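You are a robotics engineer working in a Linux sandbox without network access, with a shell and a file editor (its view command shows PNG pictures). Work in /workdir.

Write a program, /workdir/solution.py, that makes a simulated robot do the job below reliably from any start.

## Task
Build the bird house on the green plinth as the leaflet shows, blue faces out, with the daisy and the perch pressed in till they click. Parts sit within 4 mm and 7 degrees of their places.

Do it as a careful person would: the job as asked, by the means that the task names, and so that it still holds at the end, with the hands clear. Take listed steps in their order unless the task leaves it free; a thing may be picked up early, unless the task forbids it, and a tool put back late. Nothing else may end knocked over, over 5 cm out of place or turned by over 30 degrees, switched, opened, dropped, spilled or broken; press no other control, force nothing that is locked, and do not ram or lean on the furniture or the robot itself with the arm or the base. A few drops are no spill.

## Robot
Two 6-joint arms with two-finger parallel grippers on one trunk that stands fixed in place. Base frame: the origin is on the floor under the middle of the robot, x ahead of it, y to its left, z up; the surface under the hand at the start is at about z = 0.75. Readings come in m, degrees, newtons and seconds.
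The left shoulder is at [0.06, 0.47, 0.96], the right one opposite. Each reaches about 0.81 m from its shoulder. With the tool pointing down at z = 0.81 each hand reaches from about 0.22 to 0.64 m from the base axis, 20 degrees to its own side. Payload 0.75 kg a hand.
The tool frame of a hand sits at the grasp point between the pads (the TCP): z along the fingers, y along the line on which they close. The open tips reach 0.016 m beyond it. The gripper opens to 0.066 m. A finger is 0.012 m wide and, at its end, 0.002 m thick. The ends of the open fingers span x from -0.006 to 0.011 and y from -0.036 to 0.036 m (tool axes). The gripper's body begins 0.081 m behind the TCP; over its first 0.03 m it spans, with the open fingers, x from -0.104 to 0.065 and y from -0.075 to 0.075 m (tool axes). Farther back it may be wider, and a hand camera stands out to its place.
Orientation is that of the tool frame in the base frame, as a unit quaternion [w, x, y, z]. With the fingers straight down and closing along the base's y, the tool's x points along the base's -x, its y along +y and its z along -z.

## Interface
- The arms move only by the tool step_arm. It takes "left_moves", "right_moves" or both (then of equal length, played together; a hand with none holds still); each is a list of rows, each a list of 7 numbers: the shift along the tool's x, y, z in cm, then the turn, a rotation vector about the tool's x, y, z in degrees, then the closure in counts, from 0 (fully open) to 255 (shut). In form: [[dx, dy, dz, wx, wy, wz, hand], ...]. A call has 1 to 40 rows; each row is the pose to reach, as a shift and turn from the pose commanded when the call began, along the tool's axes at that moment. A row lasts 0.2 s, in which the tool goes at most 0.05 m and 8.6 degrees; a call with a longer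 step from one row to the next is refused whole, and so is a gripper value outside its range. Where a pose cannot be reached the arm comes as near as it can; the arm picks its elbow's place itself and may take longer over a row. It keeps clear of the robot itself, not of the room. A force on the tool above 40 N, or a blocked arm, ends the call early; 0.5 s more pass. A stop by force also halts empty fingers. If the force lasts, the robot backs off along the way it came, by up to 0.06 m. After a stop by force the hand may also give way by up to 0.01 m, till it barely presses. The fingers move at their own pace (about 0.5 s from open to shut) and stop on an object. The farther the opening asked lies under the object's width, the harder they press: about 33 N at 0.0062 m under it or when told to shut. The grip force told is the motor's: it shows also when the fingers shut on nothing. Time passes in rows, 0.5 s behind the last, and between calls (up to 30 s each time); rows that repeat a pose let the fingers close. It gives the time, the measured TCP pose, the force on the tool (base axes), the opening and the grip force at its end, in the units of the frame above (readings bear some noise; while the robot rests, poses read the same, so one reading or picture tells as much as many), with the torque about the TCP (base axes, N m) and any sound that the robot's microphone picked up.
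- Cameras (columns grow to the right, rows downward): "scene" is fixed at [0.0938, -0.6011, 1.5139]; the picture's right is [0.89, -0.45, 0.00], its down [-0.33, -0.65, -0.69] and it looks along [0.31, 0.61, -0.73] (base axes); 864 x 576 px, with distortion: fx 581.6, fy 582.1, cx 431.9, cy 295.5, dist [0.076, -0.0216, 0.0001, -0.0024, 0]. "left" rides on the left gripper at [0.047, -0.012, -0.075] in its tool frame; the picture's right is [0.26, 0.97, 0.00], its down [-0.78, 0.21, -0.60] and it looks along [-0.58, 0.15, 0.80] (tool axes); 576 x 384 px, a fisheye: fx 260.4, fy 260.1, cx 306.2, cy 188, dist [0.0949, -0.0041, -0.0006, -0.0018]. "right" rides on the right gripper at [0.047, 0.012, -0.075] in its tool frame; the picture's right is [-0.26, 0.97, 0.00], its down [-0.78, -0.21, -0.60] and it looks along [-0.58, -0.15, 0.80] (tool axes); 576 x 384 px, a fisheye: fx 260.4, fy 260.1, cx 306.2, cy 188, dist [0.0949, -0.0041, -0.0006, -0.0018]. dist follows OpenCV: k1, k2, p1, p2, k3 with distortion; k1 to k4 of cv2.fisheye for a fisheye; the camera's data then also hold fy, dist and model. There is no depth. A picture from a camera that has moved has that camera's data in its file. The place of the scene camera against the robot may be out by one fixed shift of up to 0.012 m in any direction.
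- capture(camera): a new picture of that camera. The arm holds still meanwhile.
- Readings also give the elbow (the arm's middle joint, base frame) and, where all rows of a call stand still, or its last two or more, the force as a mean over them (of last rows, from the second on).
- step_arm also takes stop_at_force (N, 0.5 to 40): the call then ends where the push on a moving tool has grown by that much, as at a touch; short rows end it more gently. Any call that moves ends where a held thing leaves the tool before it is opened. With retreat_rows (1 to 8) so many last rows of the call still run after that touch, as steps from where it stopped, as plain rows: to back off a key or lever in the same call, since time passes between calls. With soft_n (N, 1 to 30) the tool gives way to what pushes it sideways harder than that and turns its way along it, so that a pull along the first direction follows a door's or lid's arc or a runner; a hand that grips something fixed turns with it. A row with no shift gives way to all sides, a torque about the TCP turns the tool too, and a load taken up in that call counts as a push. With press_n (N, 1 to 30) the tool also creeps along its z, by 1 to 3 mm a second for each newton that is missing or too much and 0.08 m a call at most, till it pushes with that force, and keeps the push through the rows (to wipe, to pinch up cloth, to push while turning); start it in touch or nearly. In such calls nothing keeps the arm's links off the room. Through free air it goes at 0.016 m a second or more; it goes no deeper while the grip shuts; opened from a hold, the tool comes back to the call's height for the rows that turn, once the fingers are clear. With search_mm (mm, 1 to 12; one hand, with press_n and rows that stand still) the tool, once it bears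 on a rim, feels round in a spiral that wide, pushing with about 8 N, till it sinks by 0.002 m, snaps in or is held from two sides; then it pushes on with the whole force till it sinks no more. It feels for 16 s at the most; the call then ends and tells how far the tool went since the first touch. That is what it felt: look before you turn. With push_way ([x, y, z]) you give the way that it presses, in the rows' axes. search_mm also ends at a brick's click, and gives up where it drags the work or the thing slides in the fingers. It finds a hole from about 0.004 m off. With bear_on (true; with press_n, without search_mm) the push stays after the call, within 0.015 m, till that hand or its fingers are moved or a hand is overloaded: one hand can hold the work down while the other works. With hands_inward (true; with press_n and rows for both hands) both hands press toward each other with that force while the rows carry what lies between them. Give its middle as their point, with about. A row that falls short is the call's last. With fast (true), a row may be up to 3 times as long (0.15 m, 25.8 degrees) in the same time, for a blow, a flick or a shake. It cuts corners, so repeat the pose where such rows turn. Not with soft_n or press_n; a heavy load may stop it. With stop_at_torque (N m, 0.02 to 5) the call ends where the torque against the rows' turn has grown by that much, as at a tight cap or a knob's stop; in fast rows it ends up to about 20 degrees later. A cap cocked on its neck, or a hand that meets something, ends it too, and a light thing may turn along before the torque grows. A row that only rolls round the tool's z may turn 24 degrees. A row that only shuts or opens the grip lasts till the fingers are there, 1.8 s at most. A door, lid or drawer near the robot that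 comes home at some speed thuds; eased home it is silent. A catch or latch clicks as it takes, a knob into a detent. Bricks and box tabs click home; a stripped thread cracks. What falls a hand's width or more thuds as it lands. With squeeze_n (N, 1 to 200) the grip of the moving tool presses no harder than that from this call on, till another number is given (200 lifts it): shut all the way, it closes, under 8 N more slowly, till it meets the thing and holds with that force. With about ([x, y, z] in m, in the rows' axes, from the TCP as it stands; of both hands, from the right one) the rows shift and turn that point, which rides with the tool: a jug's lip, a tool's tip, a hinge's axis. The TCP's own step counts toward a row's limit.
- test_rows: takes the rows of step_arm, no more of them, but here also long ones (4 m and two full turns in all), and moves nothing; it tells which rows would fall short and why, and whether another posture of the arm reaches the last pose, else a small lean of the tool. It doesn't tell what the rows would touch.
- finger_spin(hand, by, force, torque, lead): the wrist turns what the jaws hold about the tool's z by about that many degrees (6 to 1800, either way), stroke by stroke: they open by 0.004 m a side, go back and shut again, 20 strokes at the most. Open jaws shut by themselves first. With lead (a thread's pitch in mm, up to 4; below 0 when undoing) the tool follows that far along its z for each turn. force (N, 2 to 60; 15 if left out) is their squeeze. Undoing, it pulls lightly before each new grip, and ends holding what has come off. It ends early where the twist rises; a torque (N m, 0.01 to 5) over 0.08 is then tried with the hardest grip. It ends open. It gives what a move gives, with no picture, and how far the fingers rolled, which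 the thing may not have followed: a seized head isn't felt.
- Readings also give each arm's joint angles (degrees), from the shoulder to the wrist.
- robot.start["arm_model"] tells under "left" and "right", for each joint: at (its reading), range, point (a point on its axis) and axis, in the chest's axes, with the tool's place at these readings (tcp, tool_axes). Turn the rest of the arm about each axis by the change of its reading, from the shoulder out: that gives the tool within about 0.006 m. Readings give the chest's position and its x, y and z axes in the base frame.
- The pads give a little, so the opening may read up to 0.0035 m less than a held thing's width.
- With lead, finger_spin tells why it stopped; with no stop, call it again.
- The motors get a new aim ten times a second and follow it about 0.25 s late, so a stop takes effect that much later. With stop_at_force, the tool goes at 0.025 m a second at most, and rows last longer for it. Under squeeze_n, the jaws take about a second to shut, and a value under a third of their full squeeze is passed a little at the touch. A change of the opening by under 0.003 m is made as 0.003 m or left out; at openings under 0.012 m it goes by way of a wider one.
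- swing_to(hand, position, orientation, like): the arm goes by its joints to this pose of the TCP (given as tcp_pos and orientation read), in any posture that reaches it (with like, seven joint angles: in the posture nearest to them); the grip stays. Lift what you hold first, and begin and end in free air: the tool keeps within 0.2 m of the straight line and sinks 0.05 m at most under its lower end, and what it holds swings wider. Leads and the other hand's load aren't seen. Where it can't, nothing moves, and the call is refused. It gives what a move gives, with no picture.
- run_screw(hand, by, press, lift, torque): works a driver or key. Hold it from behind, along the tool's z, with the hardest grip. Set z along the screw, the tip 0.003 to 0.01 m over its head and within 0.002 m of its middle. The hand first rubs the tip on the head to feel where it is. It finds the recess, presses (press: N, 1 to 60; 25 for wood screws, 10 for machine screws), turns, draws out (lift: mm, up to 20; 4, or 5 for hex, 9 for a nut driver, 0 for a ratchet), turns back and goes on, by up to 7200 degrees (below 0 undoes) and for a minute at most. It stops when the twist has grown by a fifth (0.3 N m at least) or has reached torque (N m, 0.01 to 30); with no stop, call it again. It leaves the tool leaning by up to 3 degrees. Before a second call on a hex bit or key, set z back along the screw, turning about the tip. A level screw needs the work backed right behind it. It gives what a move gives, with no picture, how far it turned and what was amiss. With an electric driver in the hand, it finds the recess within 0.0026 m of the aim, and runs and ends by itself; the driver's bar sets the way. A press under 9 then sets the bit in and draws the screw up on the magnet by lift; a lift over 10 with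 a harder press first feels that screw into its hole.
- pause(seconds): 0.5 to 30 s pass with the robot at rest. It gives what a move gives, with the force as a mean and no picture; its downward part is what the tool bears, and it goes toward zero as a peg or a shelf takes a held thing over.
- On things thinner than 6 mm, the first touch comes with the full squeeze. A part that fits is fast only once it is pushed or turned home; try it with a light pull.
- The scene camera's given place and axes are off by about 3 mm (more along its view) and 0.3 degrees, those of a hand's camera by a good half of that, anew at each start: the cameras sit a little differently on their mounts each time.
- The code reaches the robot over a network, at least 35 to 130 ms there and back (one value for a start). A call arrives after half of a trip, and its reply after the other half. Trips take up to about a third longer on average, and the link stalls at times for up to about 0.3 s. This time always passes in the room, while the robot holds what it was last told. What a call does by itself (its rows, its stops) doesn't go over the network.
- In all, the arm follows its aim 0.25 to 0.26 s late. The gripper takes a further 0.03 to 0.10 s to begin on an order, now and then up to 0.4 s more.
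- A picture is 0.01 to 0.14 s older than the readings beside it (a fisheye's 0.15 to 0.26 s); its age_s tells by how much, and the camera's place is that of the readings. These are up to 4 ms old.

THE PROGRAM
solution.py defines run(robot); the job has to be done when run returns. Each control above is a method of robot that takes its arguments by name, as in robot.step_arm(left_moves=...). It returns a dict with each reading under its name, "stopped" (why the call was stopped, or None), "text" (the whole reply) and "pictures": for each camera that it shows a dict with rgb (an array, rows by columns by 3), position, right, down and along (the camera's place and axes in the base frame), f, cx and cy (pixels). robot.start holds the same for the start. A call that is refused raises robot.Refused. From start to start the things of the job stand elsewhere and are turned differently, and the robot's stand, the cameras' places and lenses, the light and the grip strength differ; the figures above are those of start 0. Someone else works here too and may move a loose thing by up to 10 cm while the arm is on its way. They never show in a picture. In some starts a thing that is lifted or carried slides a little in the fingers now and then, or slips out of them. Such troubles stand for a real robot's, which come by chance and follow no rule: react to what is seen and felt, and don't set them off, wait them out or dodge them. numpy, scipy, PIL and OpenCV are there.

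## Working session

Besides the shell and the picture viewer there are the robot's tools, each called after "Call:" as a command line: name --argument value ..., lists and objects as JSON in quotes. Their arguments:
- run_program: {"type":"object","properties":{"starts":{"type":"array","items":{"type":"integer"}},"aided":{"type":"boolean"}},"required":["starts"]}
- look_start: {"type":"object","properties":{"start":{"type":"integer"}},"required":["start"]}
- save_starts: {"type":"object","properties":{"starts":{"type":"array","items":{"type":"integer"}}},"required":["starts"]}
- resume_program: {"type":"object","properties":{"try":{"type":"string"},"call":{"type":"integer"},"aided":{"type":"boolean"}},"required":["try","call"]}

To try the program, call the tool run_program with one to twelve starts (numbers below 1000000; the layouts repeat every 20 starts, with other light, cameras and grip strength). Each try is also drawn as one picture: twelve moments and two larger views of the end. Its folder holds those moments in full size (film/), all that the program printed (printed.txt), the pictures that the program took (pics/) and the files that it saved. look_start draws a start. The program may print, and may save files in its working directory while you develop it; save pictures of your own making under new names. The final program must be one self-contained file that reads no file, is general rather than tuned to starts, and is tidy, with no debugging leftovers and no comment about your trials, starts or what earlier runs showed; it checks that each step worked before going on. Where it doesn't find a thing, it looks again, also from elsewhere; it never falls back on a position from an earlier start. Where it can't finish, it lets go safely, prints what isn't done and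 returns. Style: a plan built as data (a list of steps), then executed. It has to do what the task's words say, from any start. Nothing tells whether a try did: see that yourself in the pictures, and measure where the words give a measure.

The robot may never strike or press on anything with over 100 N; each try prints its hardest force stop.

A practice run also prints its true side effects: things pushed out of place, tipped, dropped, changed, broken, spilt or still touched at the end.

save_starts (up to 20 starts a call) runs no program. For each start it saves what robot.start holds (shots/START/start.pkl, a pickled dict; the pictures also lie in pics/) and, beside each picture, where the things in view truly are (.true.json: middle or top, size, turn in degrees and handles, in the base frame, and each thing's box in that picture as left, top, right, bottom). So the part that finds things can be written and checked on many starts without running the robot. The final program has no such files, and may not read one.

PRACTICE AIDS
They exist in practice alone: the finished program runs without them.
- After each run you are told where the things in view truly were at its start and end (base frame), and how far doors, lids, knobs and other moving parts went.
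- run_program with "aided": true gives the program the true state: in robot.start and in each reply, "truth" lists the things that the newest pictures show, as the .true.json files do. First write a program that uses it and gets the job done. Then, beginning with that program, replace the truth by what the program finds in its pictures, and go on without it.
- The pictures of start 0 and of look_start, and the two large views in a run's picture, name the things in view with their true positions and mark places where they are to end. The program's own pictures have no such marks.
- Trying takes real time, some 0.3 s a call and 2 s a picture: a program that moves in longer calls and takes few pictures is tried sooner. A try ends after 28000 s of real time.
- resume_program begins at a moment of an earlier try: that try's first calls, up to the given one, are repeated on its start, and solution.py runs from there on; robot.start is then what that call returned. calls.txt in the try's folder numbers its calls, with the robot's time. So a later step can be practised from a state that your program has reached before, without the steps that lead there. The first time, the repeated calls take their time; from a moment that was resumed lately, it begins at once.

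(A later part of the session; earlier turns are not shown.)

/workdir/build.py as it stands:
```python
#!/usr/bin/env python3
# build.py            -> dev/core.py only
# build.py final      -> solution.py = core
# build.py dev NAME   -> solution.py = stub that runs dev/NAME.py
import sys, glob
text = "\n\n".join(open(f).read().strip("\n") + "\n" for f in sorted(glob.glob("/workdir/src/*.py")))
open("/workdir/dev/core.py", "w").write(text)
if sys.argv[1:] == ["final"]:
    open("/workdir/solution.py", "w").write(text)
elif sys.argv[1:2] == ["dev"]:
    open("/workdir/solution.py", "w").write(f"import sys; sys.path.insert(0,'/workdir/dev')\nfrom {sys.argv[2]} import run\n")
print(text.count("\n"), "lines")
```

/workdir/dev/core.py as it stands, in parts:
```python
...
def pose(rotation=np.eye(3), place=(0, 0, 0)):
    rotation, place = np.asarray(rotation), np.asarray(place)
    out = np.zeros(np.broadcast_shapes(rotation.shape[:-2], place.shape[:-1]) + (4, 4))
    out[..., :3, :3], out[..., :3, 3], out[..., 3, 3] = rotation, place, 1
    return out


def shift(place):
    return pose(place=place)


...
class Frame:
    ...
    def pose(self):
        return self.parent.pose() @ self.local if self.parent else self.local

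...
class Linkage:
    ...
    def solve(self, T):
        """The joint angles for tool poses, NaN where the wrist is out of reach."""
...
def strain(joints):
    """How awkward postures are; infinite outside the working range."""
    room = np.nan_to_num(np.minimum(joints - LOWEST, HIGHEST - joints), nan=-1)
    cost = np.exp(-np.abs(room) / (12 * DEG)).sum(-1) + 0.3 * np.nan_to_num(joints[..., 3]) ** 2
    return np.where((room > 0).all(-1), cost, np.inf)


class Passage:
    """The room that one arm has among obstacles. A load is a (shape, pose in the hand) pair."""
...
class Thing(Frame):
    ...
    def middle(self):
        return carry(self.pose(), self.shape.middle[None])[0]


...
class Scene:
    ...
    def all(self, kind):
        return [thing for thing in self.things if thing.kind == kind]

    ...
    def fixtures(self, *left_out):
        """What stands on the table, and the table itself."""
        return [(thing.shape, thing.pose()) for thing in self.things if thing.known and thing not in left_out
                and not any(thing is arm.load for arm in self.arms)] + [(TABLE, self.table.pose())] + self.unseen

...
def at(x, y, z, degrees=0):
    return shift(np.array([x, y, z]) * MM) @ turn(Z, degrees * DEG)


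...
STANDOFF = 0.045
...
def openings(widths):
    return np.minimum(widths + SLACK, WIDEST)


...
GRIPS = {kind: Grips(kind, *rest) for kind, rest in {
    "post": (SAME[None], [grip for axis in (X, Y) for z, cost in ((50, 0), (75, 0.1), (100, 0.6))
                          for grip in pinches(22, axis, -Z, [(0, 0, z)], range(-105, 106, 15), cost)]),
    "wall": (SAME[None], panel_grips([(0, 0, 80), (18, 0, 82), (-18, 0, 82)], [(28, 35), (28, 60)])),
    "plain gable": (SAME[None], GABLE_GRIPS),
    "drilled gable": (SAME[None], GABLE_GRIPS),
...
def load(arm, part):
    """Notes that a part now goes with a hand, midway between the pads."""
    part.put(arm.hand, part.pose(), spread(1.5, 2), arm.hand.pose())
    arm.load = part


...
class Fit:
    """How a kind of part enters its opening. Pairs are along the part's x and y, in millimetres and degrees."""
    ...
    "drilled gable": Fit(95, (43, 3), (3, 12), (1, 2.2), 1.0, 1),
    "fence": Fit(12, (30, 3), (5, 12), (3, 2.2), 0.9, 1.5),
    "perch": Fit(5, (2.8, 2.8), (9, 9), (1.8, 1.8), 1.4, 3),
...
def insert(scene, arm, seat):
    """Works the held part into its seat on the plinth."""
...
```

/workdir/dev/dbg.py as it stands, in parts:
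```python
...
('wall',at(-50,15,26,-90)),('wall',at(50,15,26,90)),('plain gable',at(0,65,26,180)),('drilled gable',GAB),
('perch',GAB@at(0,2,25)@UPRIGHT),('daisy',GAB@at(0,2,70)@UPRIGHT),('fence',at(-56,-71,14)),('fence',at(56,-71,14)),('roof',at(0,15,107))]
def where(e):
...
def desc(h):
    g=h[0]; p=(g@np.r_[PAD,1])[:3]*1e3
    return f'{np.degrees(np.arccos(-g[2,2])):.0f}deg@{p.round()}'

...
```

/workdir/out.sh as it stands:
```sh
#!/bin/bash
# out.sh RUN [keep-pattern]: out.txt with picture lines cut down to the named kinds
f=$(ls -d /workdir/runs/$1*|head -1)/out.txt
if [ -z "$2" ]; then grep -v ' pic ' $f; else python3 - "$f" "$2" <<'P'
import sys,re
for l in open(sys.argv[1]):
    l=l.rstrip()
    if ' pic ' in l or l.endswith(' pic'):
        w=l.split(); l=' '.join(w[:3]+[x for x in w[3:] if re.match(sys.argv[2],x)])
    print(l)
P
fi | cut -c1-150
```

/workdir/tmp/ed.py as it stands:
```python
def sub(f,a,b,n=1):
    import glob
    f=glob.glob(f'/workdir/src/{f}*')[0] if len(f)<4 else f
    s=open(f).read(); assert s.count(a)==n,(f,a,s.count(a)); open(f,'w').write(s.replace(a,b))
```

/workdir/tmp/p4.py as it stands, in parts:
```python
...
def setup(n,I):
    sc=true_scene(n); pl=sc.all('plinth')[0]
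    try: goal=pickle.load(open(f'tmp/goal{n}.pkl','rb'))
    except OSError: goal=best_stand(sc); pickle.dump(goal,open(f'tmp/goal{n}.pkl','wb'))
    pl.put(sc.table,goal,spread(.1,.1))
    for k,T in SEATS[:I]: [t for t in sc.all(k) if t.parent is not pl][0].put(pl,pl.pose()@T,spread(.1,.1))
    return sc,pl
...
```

```bash
cd /workdir && ./out.sh 037 'fence|roof' | cut -c1-130
```

```text
=== fence way 4.0 right 30deg@[ 0.  0. 42.] None
[775] r pic roof:34/0.96 fence:123/0.26!0.9 fence:120/0.48!1.0
[779] r pic roof:34/0.99 fence:94/0.82 fence:153/0.53
[786] r pic roof:44/0.99 fence:140/0.86 fence:141/0.57
in hand vs plan [-0.92 -1.05  0.01]mm [-0.8   0.47  0.03]deg 0.0589
[786] cost 1.8
[791] l pic fence:99/0.75
[793] r pic fence:139/0.85
[793]   seen  slip [ 0.   0.  -0.5][ 0.8 -0.1  0.4] plinth [ 0.4 -1.2 -0.1]
[798]   hover [-1 -1] [2.6 0.9 1.4][11.7 -4.8 0.2]
[805]   enter  [-1.6 -1.5 -14.3][0.2 0.5 0.2]
[807] l pic fence:80/0.70
[809] r pic fence:101/0.82
[809]   seen [-0.8  0.5 -14.4][3. 0.5 0. ] slip [ 0.1 -0.1  0.1][-0.1 -2.8  0.2] plinth [-0.   0.4 -0.1]
[810]   push_home  [-0.8  0.5 -14.4][3. 0.5 0. ]
[812] l pic fence:79/0.77
[814] r pic fence:103/0.76
[814]   seen [-0.9  1.3 -13.8][3.8 0.7 -0. ] slip [-0.1  0.1 -0.2][-0.2 -0.8 -0. ] plinth [ 0.  0. -0.]
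[819] l pic roof:19/0.84 fence:117/0.53
[821] r pic roof:23/0.99 fence:151/0.30!0.8
[821]   seen [0.5  2.1 -17.3][2. -1.  0.3] slip [-1.  -2.3 -8.3][-2.   1.   0.3] plinth [-0.1 -0.2  0. ]
final [ 0.46  2.23 -4.71]mm [ 2.05 -0.98  0.3 ]deg
[823] r pic roof:23/0.97 fence:131/0.79
=== fence way 1.4 right 30deg@[22.  0. 42.] None
[829] r pic roof:115/0.77 fence:75/0.63
[835] r pic roof:92/0.73 fence:86/0.53
[843] r pic roof:79/0.72 fence:77/0.86
in hand vs plan [ 2.29 -0.62  0.89]mm [-0.33 -0.55 -0.5 ]deg 0.0047
[843] cost 1.1
[848] l pic roof:27/0.35!1.0 fence:126/0.87
[850] r pic fence:69/0.71
[850]   seen  slip [-1.9 -0.3  1.9][-0.3 -0.8 -0.4] plinth [ 0.  -1.2  0. ]
[854]   hover [-1 -1] [3.2 2.7 3.4][12.2 -5.  0.1]
[863]   enter  [0.3 -1.1 -9.9][-0.3 -0.2 -0.1]
[865] l pic roof:22/0.40!1.0 fence:103/0.90
[867] r pic fence:47/0.79
[867]   seen [-0.  0.4 -6.5][0.5 2.9 -0.1] slip [ 0.8 -0.1 -0.5][ 0.9 -3.  -0.1] plinth [-0.4 -0.3 -0.4]
[869]   push_home  [0.6  0.3 -11.2][-0.1 -0. -0.1]
[871] l pic roof:20/0.23!1.0 fence:100/0.87
[873] r pic fence:48/0.73!0.3
[873]   seen [0.4  0.6 -10.7][0.3 0.1 -0.3] slip [0.3 0.1 0.1][ 0.4 -0.1 -0. ] plinth [ 0.2  0.  -0. ]
[878] l pic roof:31/0.33!1.0 fence:124/0.64
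[880] r pic roof:17/0.24!0.5 fence:35/0.80 fence:68/0.72
[880]   seen [0.2  0.7 -17.2][1. -0.4 0.2] slip [ 0.   0.8 -4. ][ 1.  -0.4  0.2] plinth [-0.1 -0.1  0. ]
final [ 0.15  0.78 -4.9 ]mm [ 1.04 -0.42  0.16]deg
[882] r pic roof:16/0.05!0.5 fence:35/0.82 fence:67/0.72
=== roof way 1.7 right 45deg@[ 0.  4. 95.] None
[888] r pic roof:235/0.50
[891] r pic roof:260/0.50
[897] r pic roof:264/0.97
in hand vs plan [-0.18  0.51 -0.2 ]mm [ 0.1  -0.01  0.12]deg 0.0133
[897] cost 0.7
[902] l pic roof:174/0.88
[904] r pic roof:264/0.95
[904]   seen  slip [ 0.1 -0.   0. ][-0.  -0.1 -0. ] plinth [ 0.1  1.3 -0.1]
[909]   hover [1 1] [1.1 -1.6 5.6][-0.3 -0.3 0.1]
[918]   enter  [1.1 -0.6 -3. ][-0.4 -0.1 -0. ]
[920] l pic roof:146/0.96
[922] r pic roof:266/0.96
[922]   seen [0.9 -0.6 -2.5][-0.3 -0.2 -0. ] slip [-0.2 -0.  -0.1][-0.2 -0.2  0.1] plinth [-0.  -0.1 -0.1]
[927]   push_home  [0.6 -2. -4. ][-0.7 -0.1 -0.3]
[929] l pic roof:147/0.96
[931] r pic roof:265/0.95
[931]   seen [0.9 -1.9 -3.6][-0.4 -0.2 -0.4] slip [ 0.  0. -0.][ 0.1 -0.3  0.1] plinth [-0.1  0.   0.1]
[935]   hover [ 1 -1] [-0.7 -1.  4.2][-0. -0. -0.1]
[944]   enter  [2.6 1.3 0.4][-0.3 -0.4 -0.3]
[946] l pic roof:148/0.93
[948] r pic roof:266/0.95
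[948]   seen [2.5 1.5 1.7][-0.5 -0.4 -0.2] slip [-0. -0. -0.][-0.  0. -0.] plinth [-0.1 -0.  -0.2]
[954]   hover [-1  1] [-0.3 -0.5 5.7][-0. -0.1 0. ]
[962]   enter  [1.7 -5.1 -3.9][-0.6 -0.3 0.3]
[964] l pic roof:143/0.94
[966] r pic roof:265/0.96
[966]   seen [1.2 -4.7 -3.9][-0.2 -0.1 0.1] slip [ 0.1 -0.   0. ][-0.1 -0.4 -0. ] plinth [0.1 0.2 0.2]
[974]   push_home  [1.3 -3. -4.9][-0.5 -0.4 -0.1]
[976] l pic roof:143/0.89
[978] r pic roof:267/0.97
[978]   seen [1.2 -2.6 -4. ][-0.3 -0.1 0. ] slip [ 0.  -0.  -0.3][-0.1 -0.3 -0.1] plinth [ 0.1 -0.   0. ]
[981] l pic roof:175/0.98
[983] r pic roof:267/0.95
[983]   seen [2. -4.2 -3.5][-0.2 -0.1 0.4] slip [ 0.3 -0.   0.1][ 0.  -0.1 -0. ] plinth [ 0.6 -1.2 -0.4]
[989]   hover [-1 -1] [-0.7 0.2 5. ][0. 0.1 0. ]
[998]   enter  [0.2 -0.8 1.8][-0.4 -0.4 -0.1]
[1000] l pic roof:154/1.00
[1002] r pic roof:268/0.93
[1002]   seen [0.9 -1.9 2.2][-0.5 -0.5 0.1] slip [-0.2  0.   0. ][0.1 0.1 0.1] plinth [ 0.8 -0.6 -0.3]
[1008]   hover [1 1] [-1.6 -0.1 4.5][0.  0.3 -0.2]
[1017]   enter  [0.2 -0.7 -4.4][-0.5 0.  0.2]
[1019] l pic roof:166/0.98
[1021] r pic roof:266/0.95
[1021]   seen [0.8 -0.1 -4.2][-0.2 -0.2 0.3] slip [ 0.1  0.1 -0.1][ 0.1 -0.3  0.2] plinth [ 0.7 -0.2 -0.3]
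[1025]   push_home  [0.4 0.6 -5.1][-0.4 0.2 0.1]
[1027] l pic roof:167/0.98
[1029] r pic roof:270/0.94
[1029]   seen [0.8 1.4 -4.1][0. -0.2 0.5] slip [ 0.3  0.  -0. ][ 0.4 -0.5  0.1] plinth [ 0.3 -0.2 -0.1]
[1034] l pic roof:240/0.91
[1036] r pic roof:235/0.82 fence:27/0.97
[1036]   seen [0.5 1.3 -5. ][-0.3 -0.3 0.4] slip [-1.2 -0.5  0.9][0.3 0.3 0.4] plinth [-0.2  0.6  0.3]
final [0.82 0.99 0.95]mm [-0.28 -0.3   0.39]deg
[1038] r pic roof:233/0.82 fence:29/0.95
```

View /workdir/runs/037_start0/film.png

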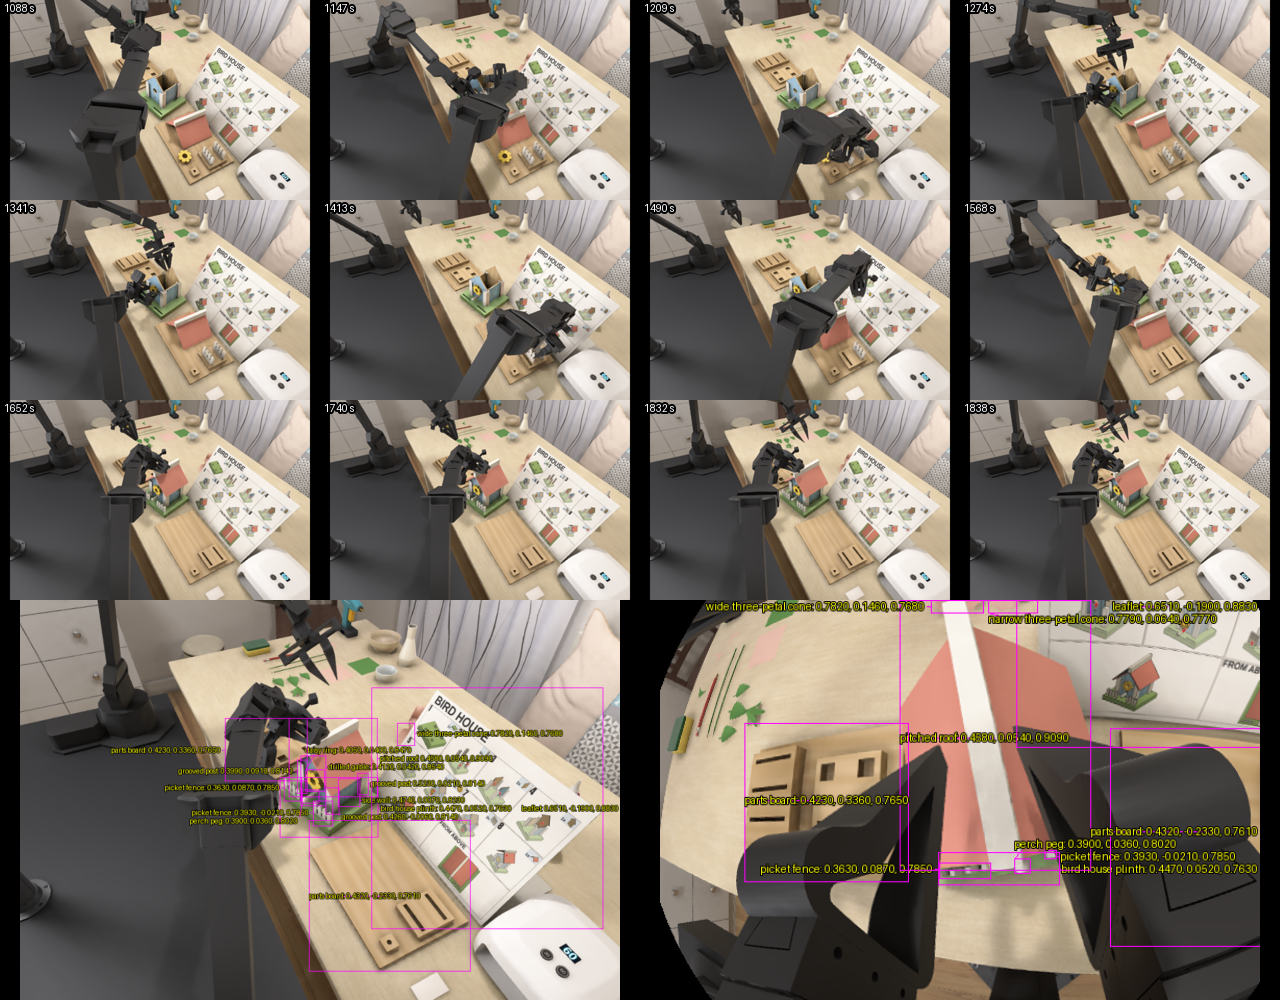

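```bash
cd /workdir
cat tmp/seq.py; python3 tmp/seq.py 037 768 right 985 999; ls runs/037*/pics | tail -32 | tr '\n' ' '
```

```text
import sys,glob; sys.path.insert(0,'dev')
from dbg import *
L=load(glob.glob(f'runs/{sys.argv[1]}*')[0]); base=int(sys.argv[2]); a=sys.argv[3]
for i,(n,kw,r) in enumerate(L):
    if int(sys.argv[4])<=i+base<=int(sys.argv[5]) and a+'_tcp_pos' in r:
        tr={t['name'][:7]:np.round(np.array(t['centre'])*1e3).astype(int).tolist() for t in r.get('truth',[]) if any(k in t['name'] for k in sys.argv[6:])} if n=='capture' else ''
        print(i+base,n[:4],''.join(k[0] for k in kw if 'moves' in k),f"{r['clock']:.0f}",(np.array(r[a+'_tcp_pos'])*1e3).round(1),np.round(r[a+'_ft_force']),np.array(r[a+'_joint angles'])[[0,1,3,4,5,6]],tr)
985 step r 1756 [446.2  57.6 955.5] [ 1.  4. -1.] [  63.    43.4   54.9  -40.7   53.8 -118.8] 
986 step r 1758 [447.   56.2 956.3] [ 0.  1. -4.] [  62.9   43.2   55.1  -40.6   53.8 -119.1] 
987 step r 1759 [448.2  56.1 959.4] [ 1.  2. -3.] [  62.9   43.2   54.7  -40.9   54.1 -119.6] 
988 step r 1760 [446.9  55.2 958.8] [ 5. 12. -2.] [  62.9   42.9   55.2  -40.6   54.  -119.2] 
989 step r 1762 [446.9  55.1 963.7] [ 1.  1. -3.] [  62.9   42.5   55.2  -40.7   54.  -119.2] 
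990 step r 1763 [446.1  54.8 956.8] [1. 2. 0.] [  63.    42.5   56.5  -41.4   52.9 -117.9] 
991 step r 1765 [445.5  55.  955.9] [-2. -4. -1.] [  63.    42.5   56.5  -41.1   52.9 -118. ] 
992 step r 1767 [446.4  55.2 955.5] [-3. -9.  1.] [  62.9   42.7   56.3  -41.1   52.8 -117.8] 
993 step r 1769 [447.1  56.  958.2] [-1. -4. -0.] [  62.9   42.7   55.9  -41.1   53.  -118. ] 
994 step r 1772 [447.5  54.7 958.9] [0. 0. 0.] [  62.9   42.6   56.2  -41.6   53.1 -117.7] 
995 step r 1774 [447.1  54.3 956.6] [-4. -8. -2.] [  62.8   42.5   56.6  -41.3   52.8 -118.1] 
996 step r 1777 [446.8  54.6 958.6] [-1. -2. -1.] [  62.9   42.3   56.8  -41.6   52.7 -117.6] 
997 step r 1780 [447.3  55.5 960.2] [-3. -8. -2.] [  62.9   42.4   56.1  -41.4   52.9 -117.9] 
998 step r 1781 [447.4  55.4 960.5] [ 4.  8. -3.] [  62.9   42.4   56.1  -41.5   53.  -117.9] 
999 paus  1782 [447.4  55.2 960.8] [ 4.  7. -3.] [  62.9   42.4   56.2  -41.5   53.  -117.9] 
931_left.json 931_left.png 933_right.json 933_right.png 937_left.json 937_left.png 940_right.json 940_right.png 945_left.json 945_left.png 947_right.json 947_right.png 949_right.json 949_right.png 955_right.json 955_right.png 958_right.json 958_right.png 964_right.json 964_right.png 969_left.json 969_left.png 971_right.json 971_right.png 987_left.json 987_left.png 990_right.json 990_right.png 997_left.json 997_left.png 999_right.json 999_right.png 
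```

```bash
cd /workdir && python3 - <<'E'
import sys; sys.path.insert(0,'tmp')
from ed import sub
sub('80','"fence": Fit(12,','"fence": Fit(20,')
sub('dev/dbg.py',"('fence',at(-56,-71,14)),('fence',at(56,-71,14)),('roof',at(0,15,107))","('fence',at(-56,-71,6)),('fence',at(56,-71,6)),('roof',at(0,15,108.5))")
E
./build.py; rm -f tmp/goal*.pkl; (python3 tmp/p4.py 8 1 2 3 4 12 > tmp/a.txt &  python3 tmp/p4.py 8 14 16 17 19 0 > tmp/b.txt; wait); cat tmp/a.txt; tail -n +2 tmp/b.txt
```

```text
1994 lines
[(((0, 0, 17), 11), [120, 110, 100, 90, 80, 70, 60, 50, 40]), (((0, 0, 26), 11), [120, 110, 100, 90, 80, 70, 60, 50, 40]), (((0, 0, 42), 16), [120, 105, 90, 75, 60, 45, 30, 15, 0])]
 1 r pick ....232.2.2....... ....232.2......... ..3.3.............
 1 r seat .............32222 ...........1211122 .......2223344.6..
 2 l seat .................. ...........3...... .......3..........
 2 r seat .............22233 ...........1212122 .......22243......
 3 l seat ............422222 ...........12111.1 ....6..22253.3....
 3 r seat ............422222 ...........2211131 .......22253.4....
 4 r seat .............2.1.2 ...........1.1.1.. .......2.2........
12 r pick 45443323.......... .................. ..................
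12 r seat ............52.2.2 ...........1.1.1.. .......272........
14 r pick .................. .................. ...232............
14 r seat .............24243 ...........1313143 .......24254......
16 r pick .................. ......4.33........ .....3............
16 r seat .............2.2.2 ...........1.1.1.4 .......2.2........
17 r seat .............2.2.2 ...........1.1.1.3 .......2.2........
19 l seat ............43.3.. ...........2.2.3.. .......3.3........
19 r seat ............42.2.2 ...........2.1.1.3 .......2.2........
 0 l seat .................. ...........3...... .......4..........
 0 r pick .................. .................. 332222.3.4........
 0 r seat .............22222 ...........1211122 .......22244......
```

```bash
cd /workdir && cat > tmp/p8.py <<'E'
import sys; sys.path.insert(0,'tmp')
from p4 import *
I=int(sys.argv[1]); kind=SEATS[I][0]; G=GRIPS[kind]
for n in map(int,sys.argv[2:]):
    sc,pl=setup(n,I); part=[t for t in sc.all(kind) if t.parent is not pl][0]; a=sc.arms[1]
    flat=G.poses.reshape(-1,4,4); W=openings(G.widths.ravel()); H=part.pose()@flat
    q=a.linkage.solve(H); q2=a.linkage.solve(H@shift(-STANDOFF*Z)); ok=np.isfinite(strain(q)+strain(q2))
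    print(n,(part.middle()*1e3).round(),part.pose()[:3,2].round(2),'reach',ok.sum(),'of',len(ok),'down',(H[:,2,2]<-.7).sum(),(ok&(H[:,2,2]<-.7)).sum())
    names=[t.kind for t in sc.things if t is not part]+['table']; fx=sc.fixtures(part)
    gaps=np.array([Passage(a,[f],W[ok]).gaps(q[ok]) for f in fx]); best=np.argsort(-gaps.min(0))[:4]
    for b in best:
        i=np.nonzero(ok)[0][b]; print('   ',desc((flat[i],)),'tilt',round(np.degrees(np.arccos(-H[i,2,2]))),[(names[k],round(gaps[k,b]*1e3,1)) for k in np.argsort(gaps[:,b])[:2]])
E
python3 tmp/p8.py 8 2 3 4 17 19 12 14 16 1 | sed 's/np.float64//g'
```

```text
2 [ 530. -392.  758.] [-0.63 -0.78  0.  ] reach 286 of 972 down 180 126
    100deg@[-2.  4. 15.] tilt 22 [('table', (-2.3)), ('fence', (-2.1))]
    80deg@[-2.  4. 19.] tilt 22 [('right board', (-4.0)), ('lamp', (-2.9))]
    100deg@[-2.  4. 24.] tilt 22 [('lamp', (-4.4)), ('right board', (-3.6))]
    80deg@[-2.  4. 28.] tilt 22 [('lamp', (-4.8)), ('right board', (-2.5))]
3 [ 451. -359.  767.] [-0.05  1.    0.  ] reach 275 of 972 down 180 162
    90deg@[ 2.  5. 27.] tilt 20 [('right board', (-1.9)), ('table', (7.3))]
    90deg@[ 2.  5. 25.] tilt 20 [('right board', (-1.9)), ('table', (7.3))]
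    60deg@[ 2.  5. 28.] tilt 36 [('right board', (-2.0)), ('daisy', (5.0))]
    80deg@[ 2.  5. 26.] tilt 22 [('right board', (-2.3)), ('table', (6.7))]
4 [ 471. -546.  758.] [0.78 0.63 0.  ] reach 243 of 972 down 180 140
    90deg@[ 3.  4. 43.] tilt 40 [('table', (-6.8)), ('fence', (-5.1))]
    90deg@[ 3.  4. 41.] tilt 40 [('table', (-6.8)), ('right board', (-6.3))]
    75deg@[ 3.  4. 42.] tilt 42 [('table', (-7.4)), ('fence', (-4.7))]
    105deg@[ 3.  4. 42.] tilt 42 [('right board', (-7.5)), ('table', (-7.4))]
17 [ 450. -393.  767.] [-0.09 -1.    0.  ] reach 308 of 972 down 180 161
    100deg@[ 2.  5. 26.] tilt 22 [('right board', (-2.3)), ('leaflet', (4.2))]
    90deg@[ 2.  5. 43.] tilt 20 [('right board', (-2.5)), ('fence', (1.8))]
    80deg@[ 2.  4. 19.] tilt 22 [('lamp', (-3.1)), ('right board', (-2.3))]
    80deg@[ 2.  4. 28.] tilt 22 [('lamp', (-3.1)), ('right board', (-2.3))]
19 [ 268. -293.  767.] [-0.41  0.91  0.  ] reach 301 of 972 down 180 138
    120deg@[-3.  4. 24.] tilt 48 [('right board', (-2.0)), ('fence', (-1.6))]
    60deg@[-1.  4. 29.] tilt 36 [('plinth', (-2.3)), ('left board', (-2.3))]
    50deg@[-2.  4. 19.] tilt 44 [('plinth', (-2.5)), ('left board', (-2.5))]/workdir/tmp/p8.py:12: RuntimeWarning: invalid value encountered in arccos
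  i=np.nonzero(ok)[0][b]; print('   ',desc((flat[i],)),'tilt',round(np.degrees(np.arccos(-H[i,2,2]))),[(names[k],round(gaps[k,b]*1e3,1)) for k in np.argsort(gaps[:,b])[:2]])
Traceback (most recent call last):
  File "/workdir/tmp/p8.py", line 12, in <module>
    i=np.nonzero(ok)[0][b]; print('   ',desc((flat[i],)),'tilt',round(np.degrees(np.arccos(-H[i,2,2]))),[(names[k],round(gaps[k,b]*1e3,1)) for k in np.argsort(gaps[:,b])[:2]])
                                                                ~~~~~^^^^^^^^^^^^^^^^^^^^^^^^^^^^^^^^^^
ValueError: cannot convert float NaN to integer
```

```bash
cd /workdir && cat > tmp/q8.py <<'E'
import json,cv2,numpy as np,sys
tiles=[]
for n in range(20):
    im=cv2.imread(f'shots/{n}/pics/000_scene.png'); T=json.load(open(f'shots/{n}/pics/000_scene.true.json'))['things']
    p=[t for t in T if 'perch' in t['name']][0]; b=p['box']; c=np.array([b[0]+b[2],b[1]+b[3]])/2
    t=cv2.resize(cv2.getRectSubPix(im,(150,120),tuple(c)),None,fx=2,fy=2,interpolation=cv2.INTER_CUBIC); cv2.putText(t,str(n),(3,20),0,.7,(0,0,255),2); tiles.append(t)
cv2.imwrite('tmp/a.jpg',np.vstack([np.hstack(tiles[i:i+5]) for i in range(0,20,5)]))
E
python3 tmp/q8.py
```

```text
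(no output)
```

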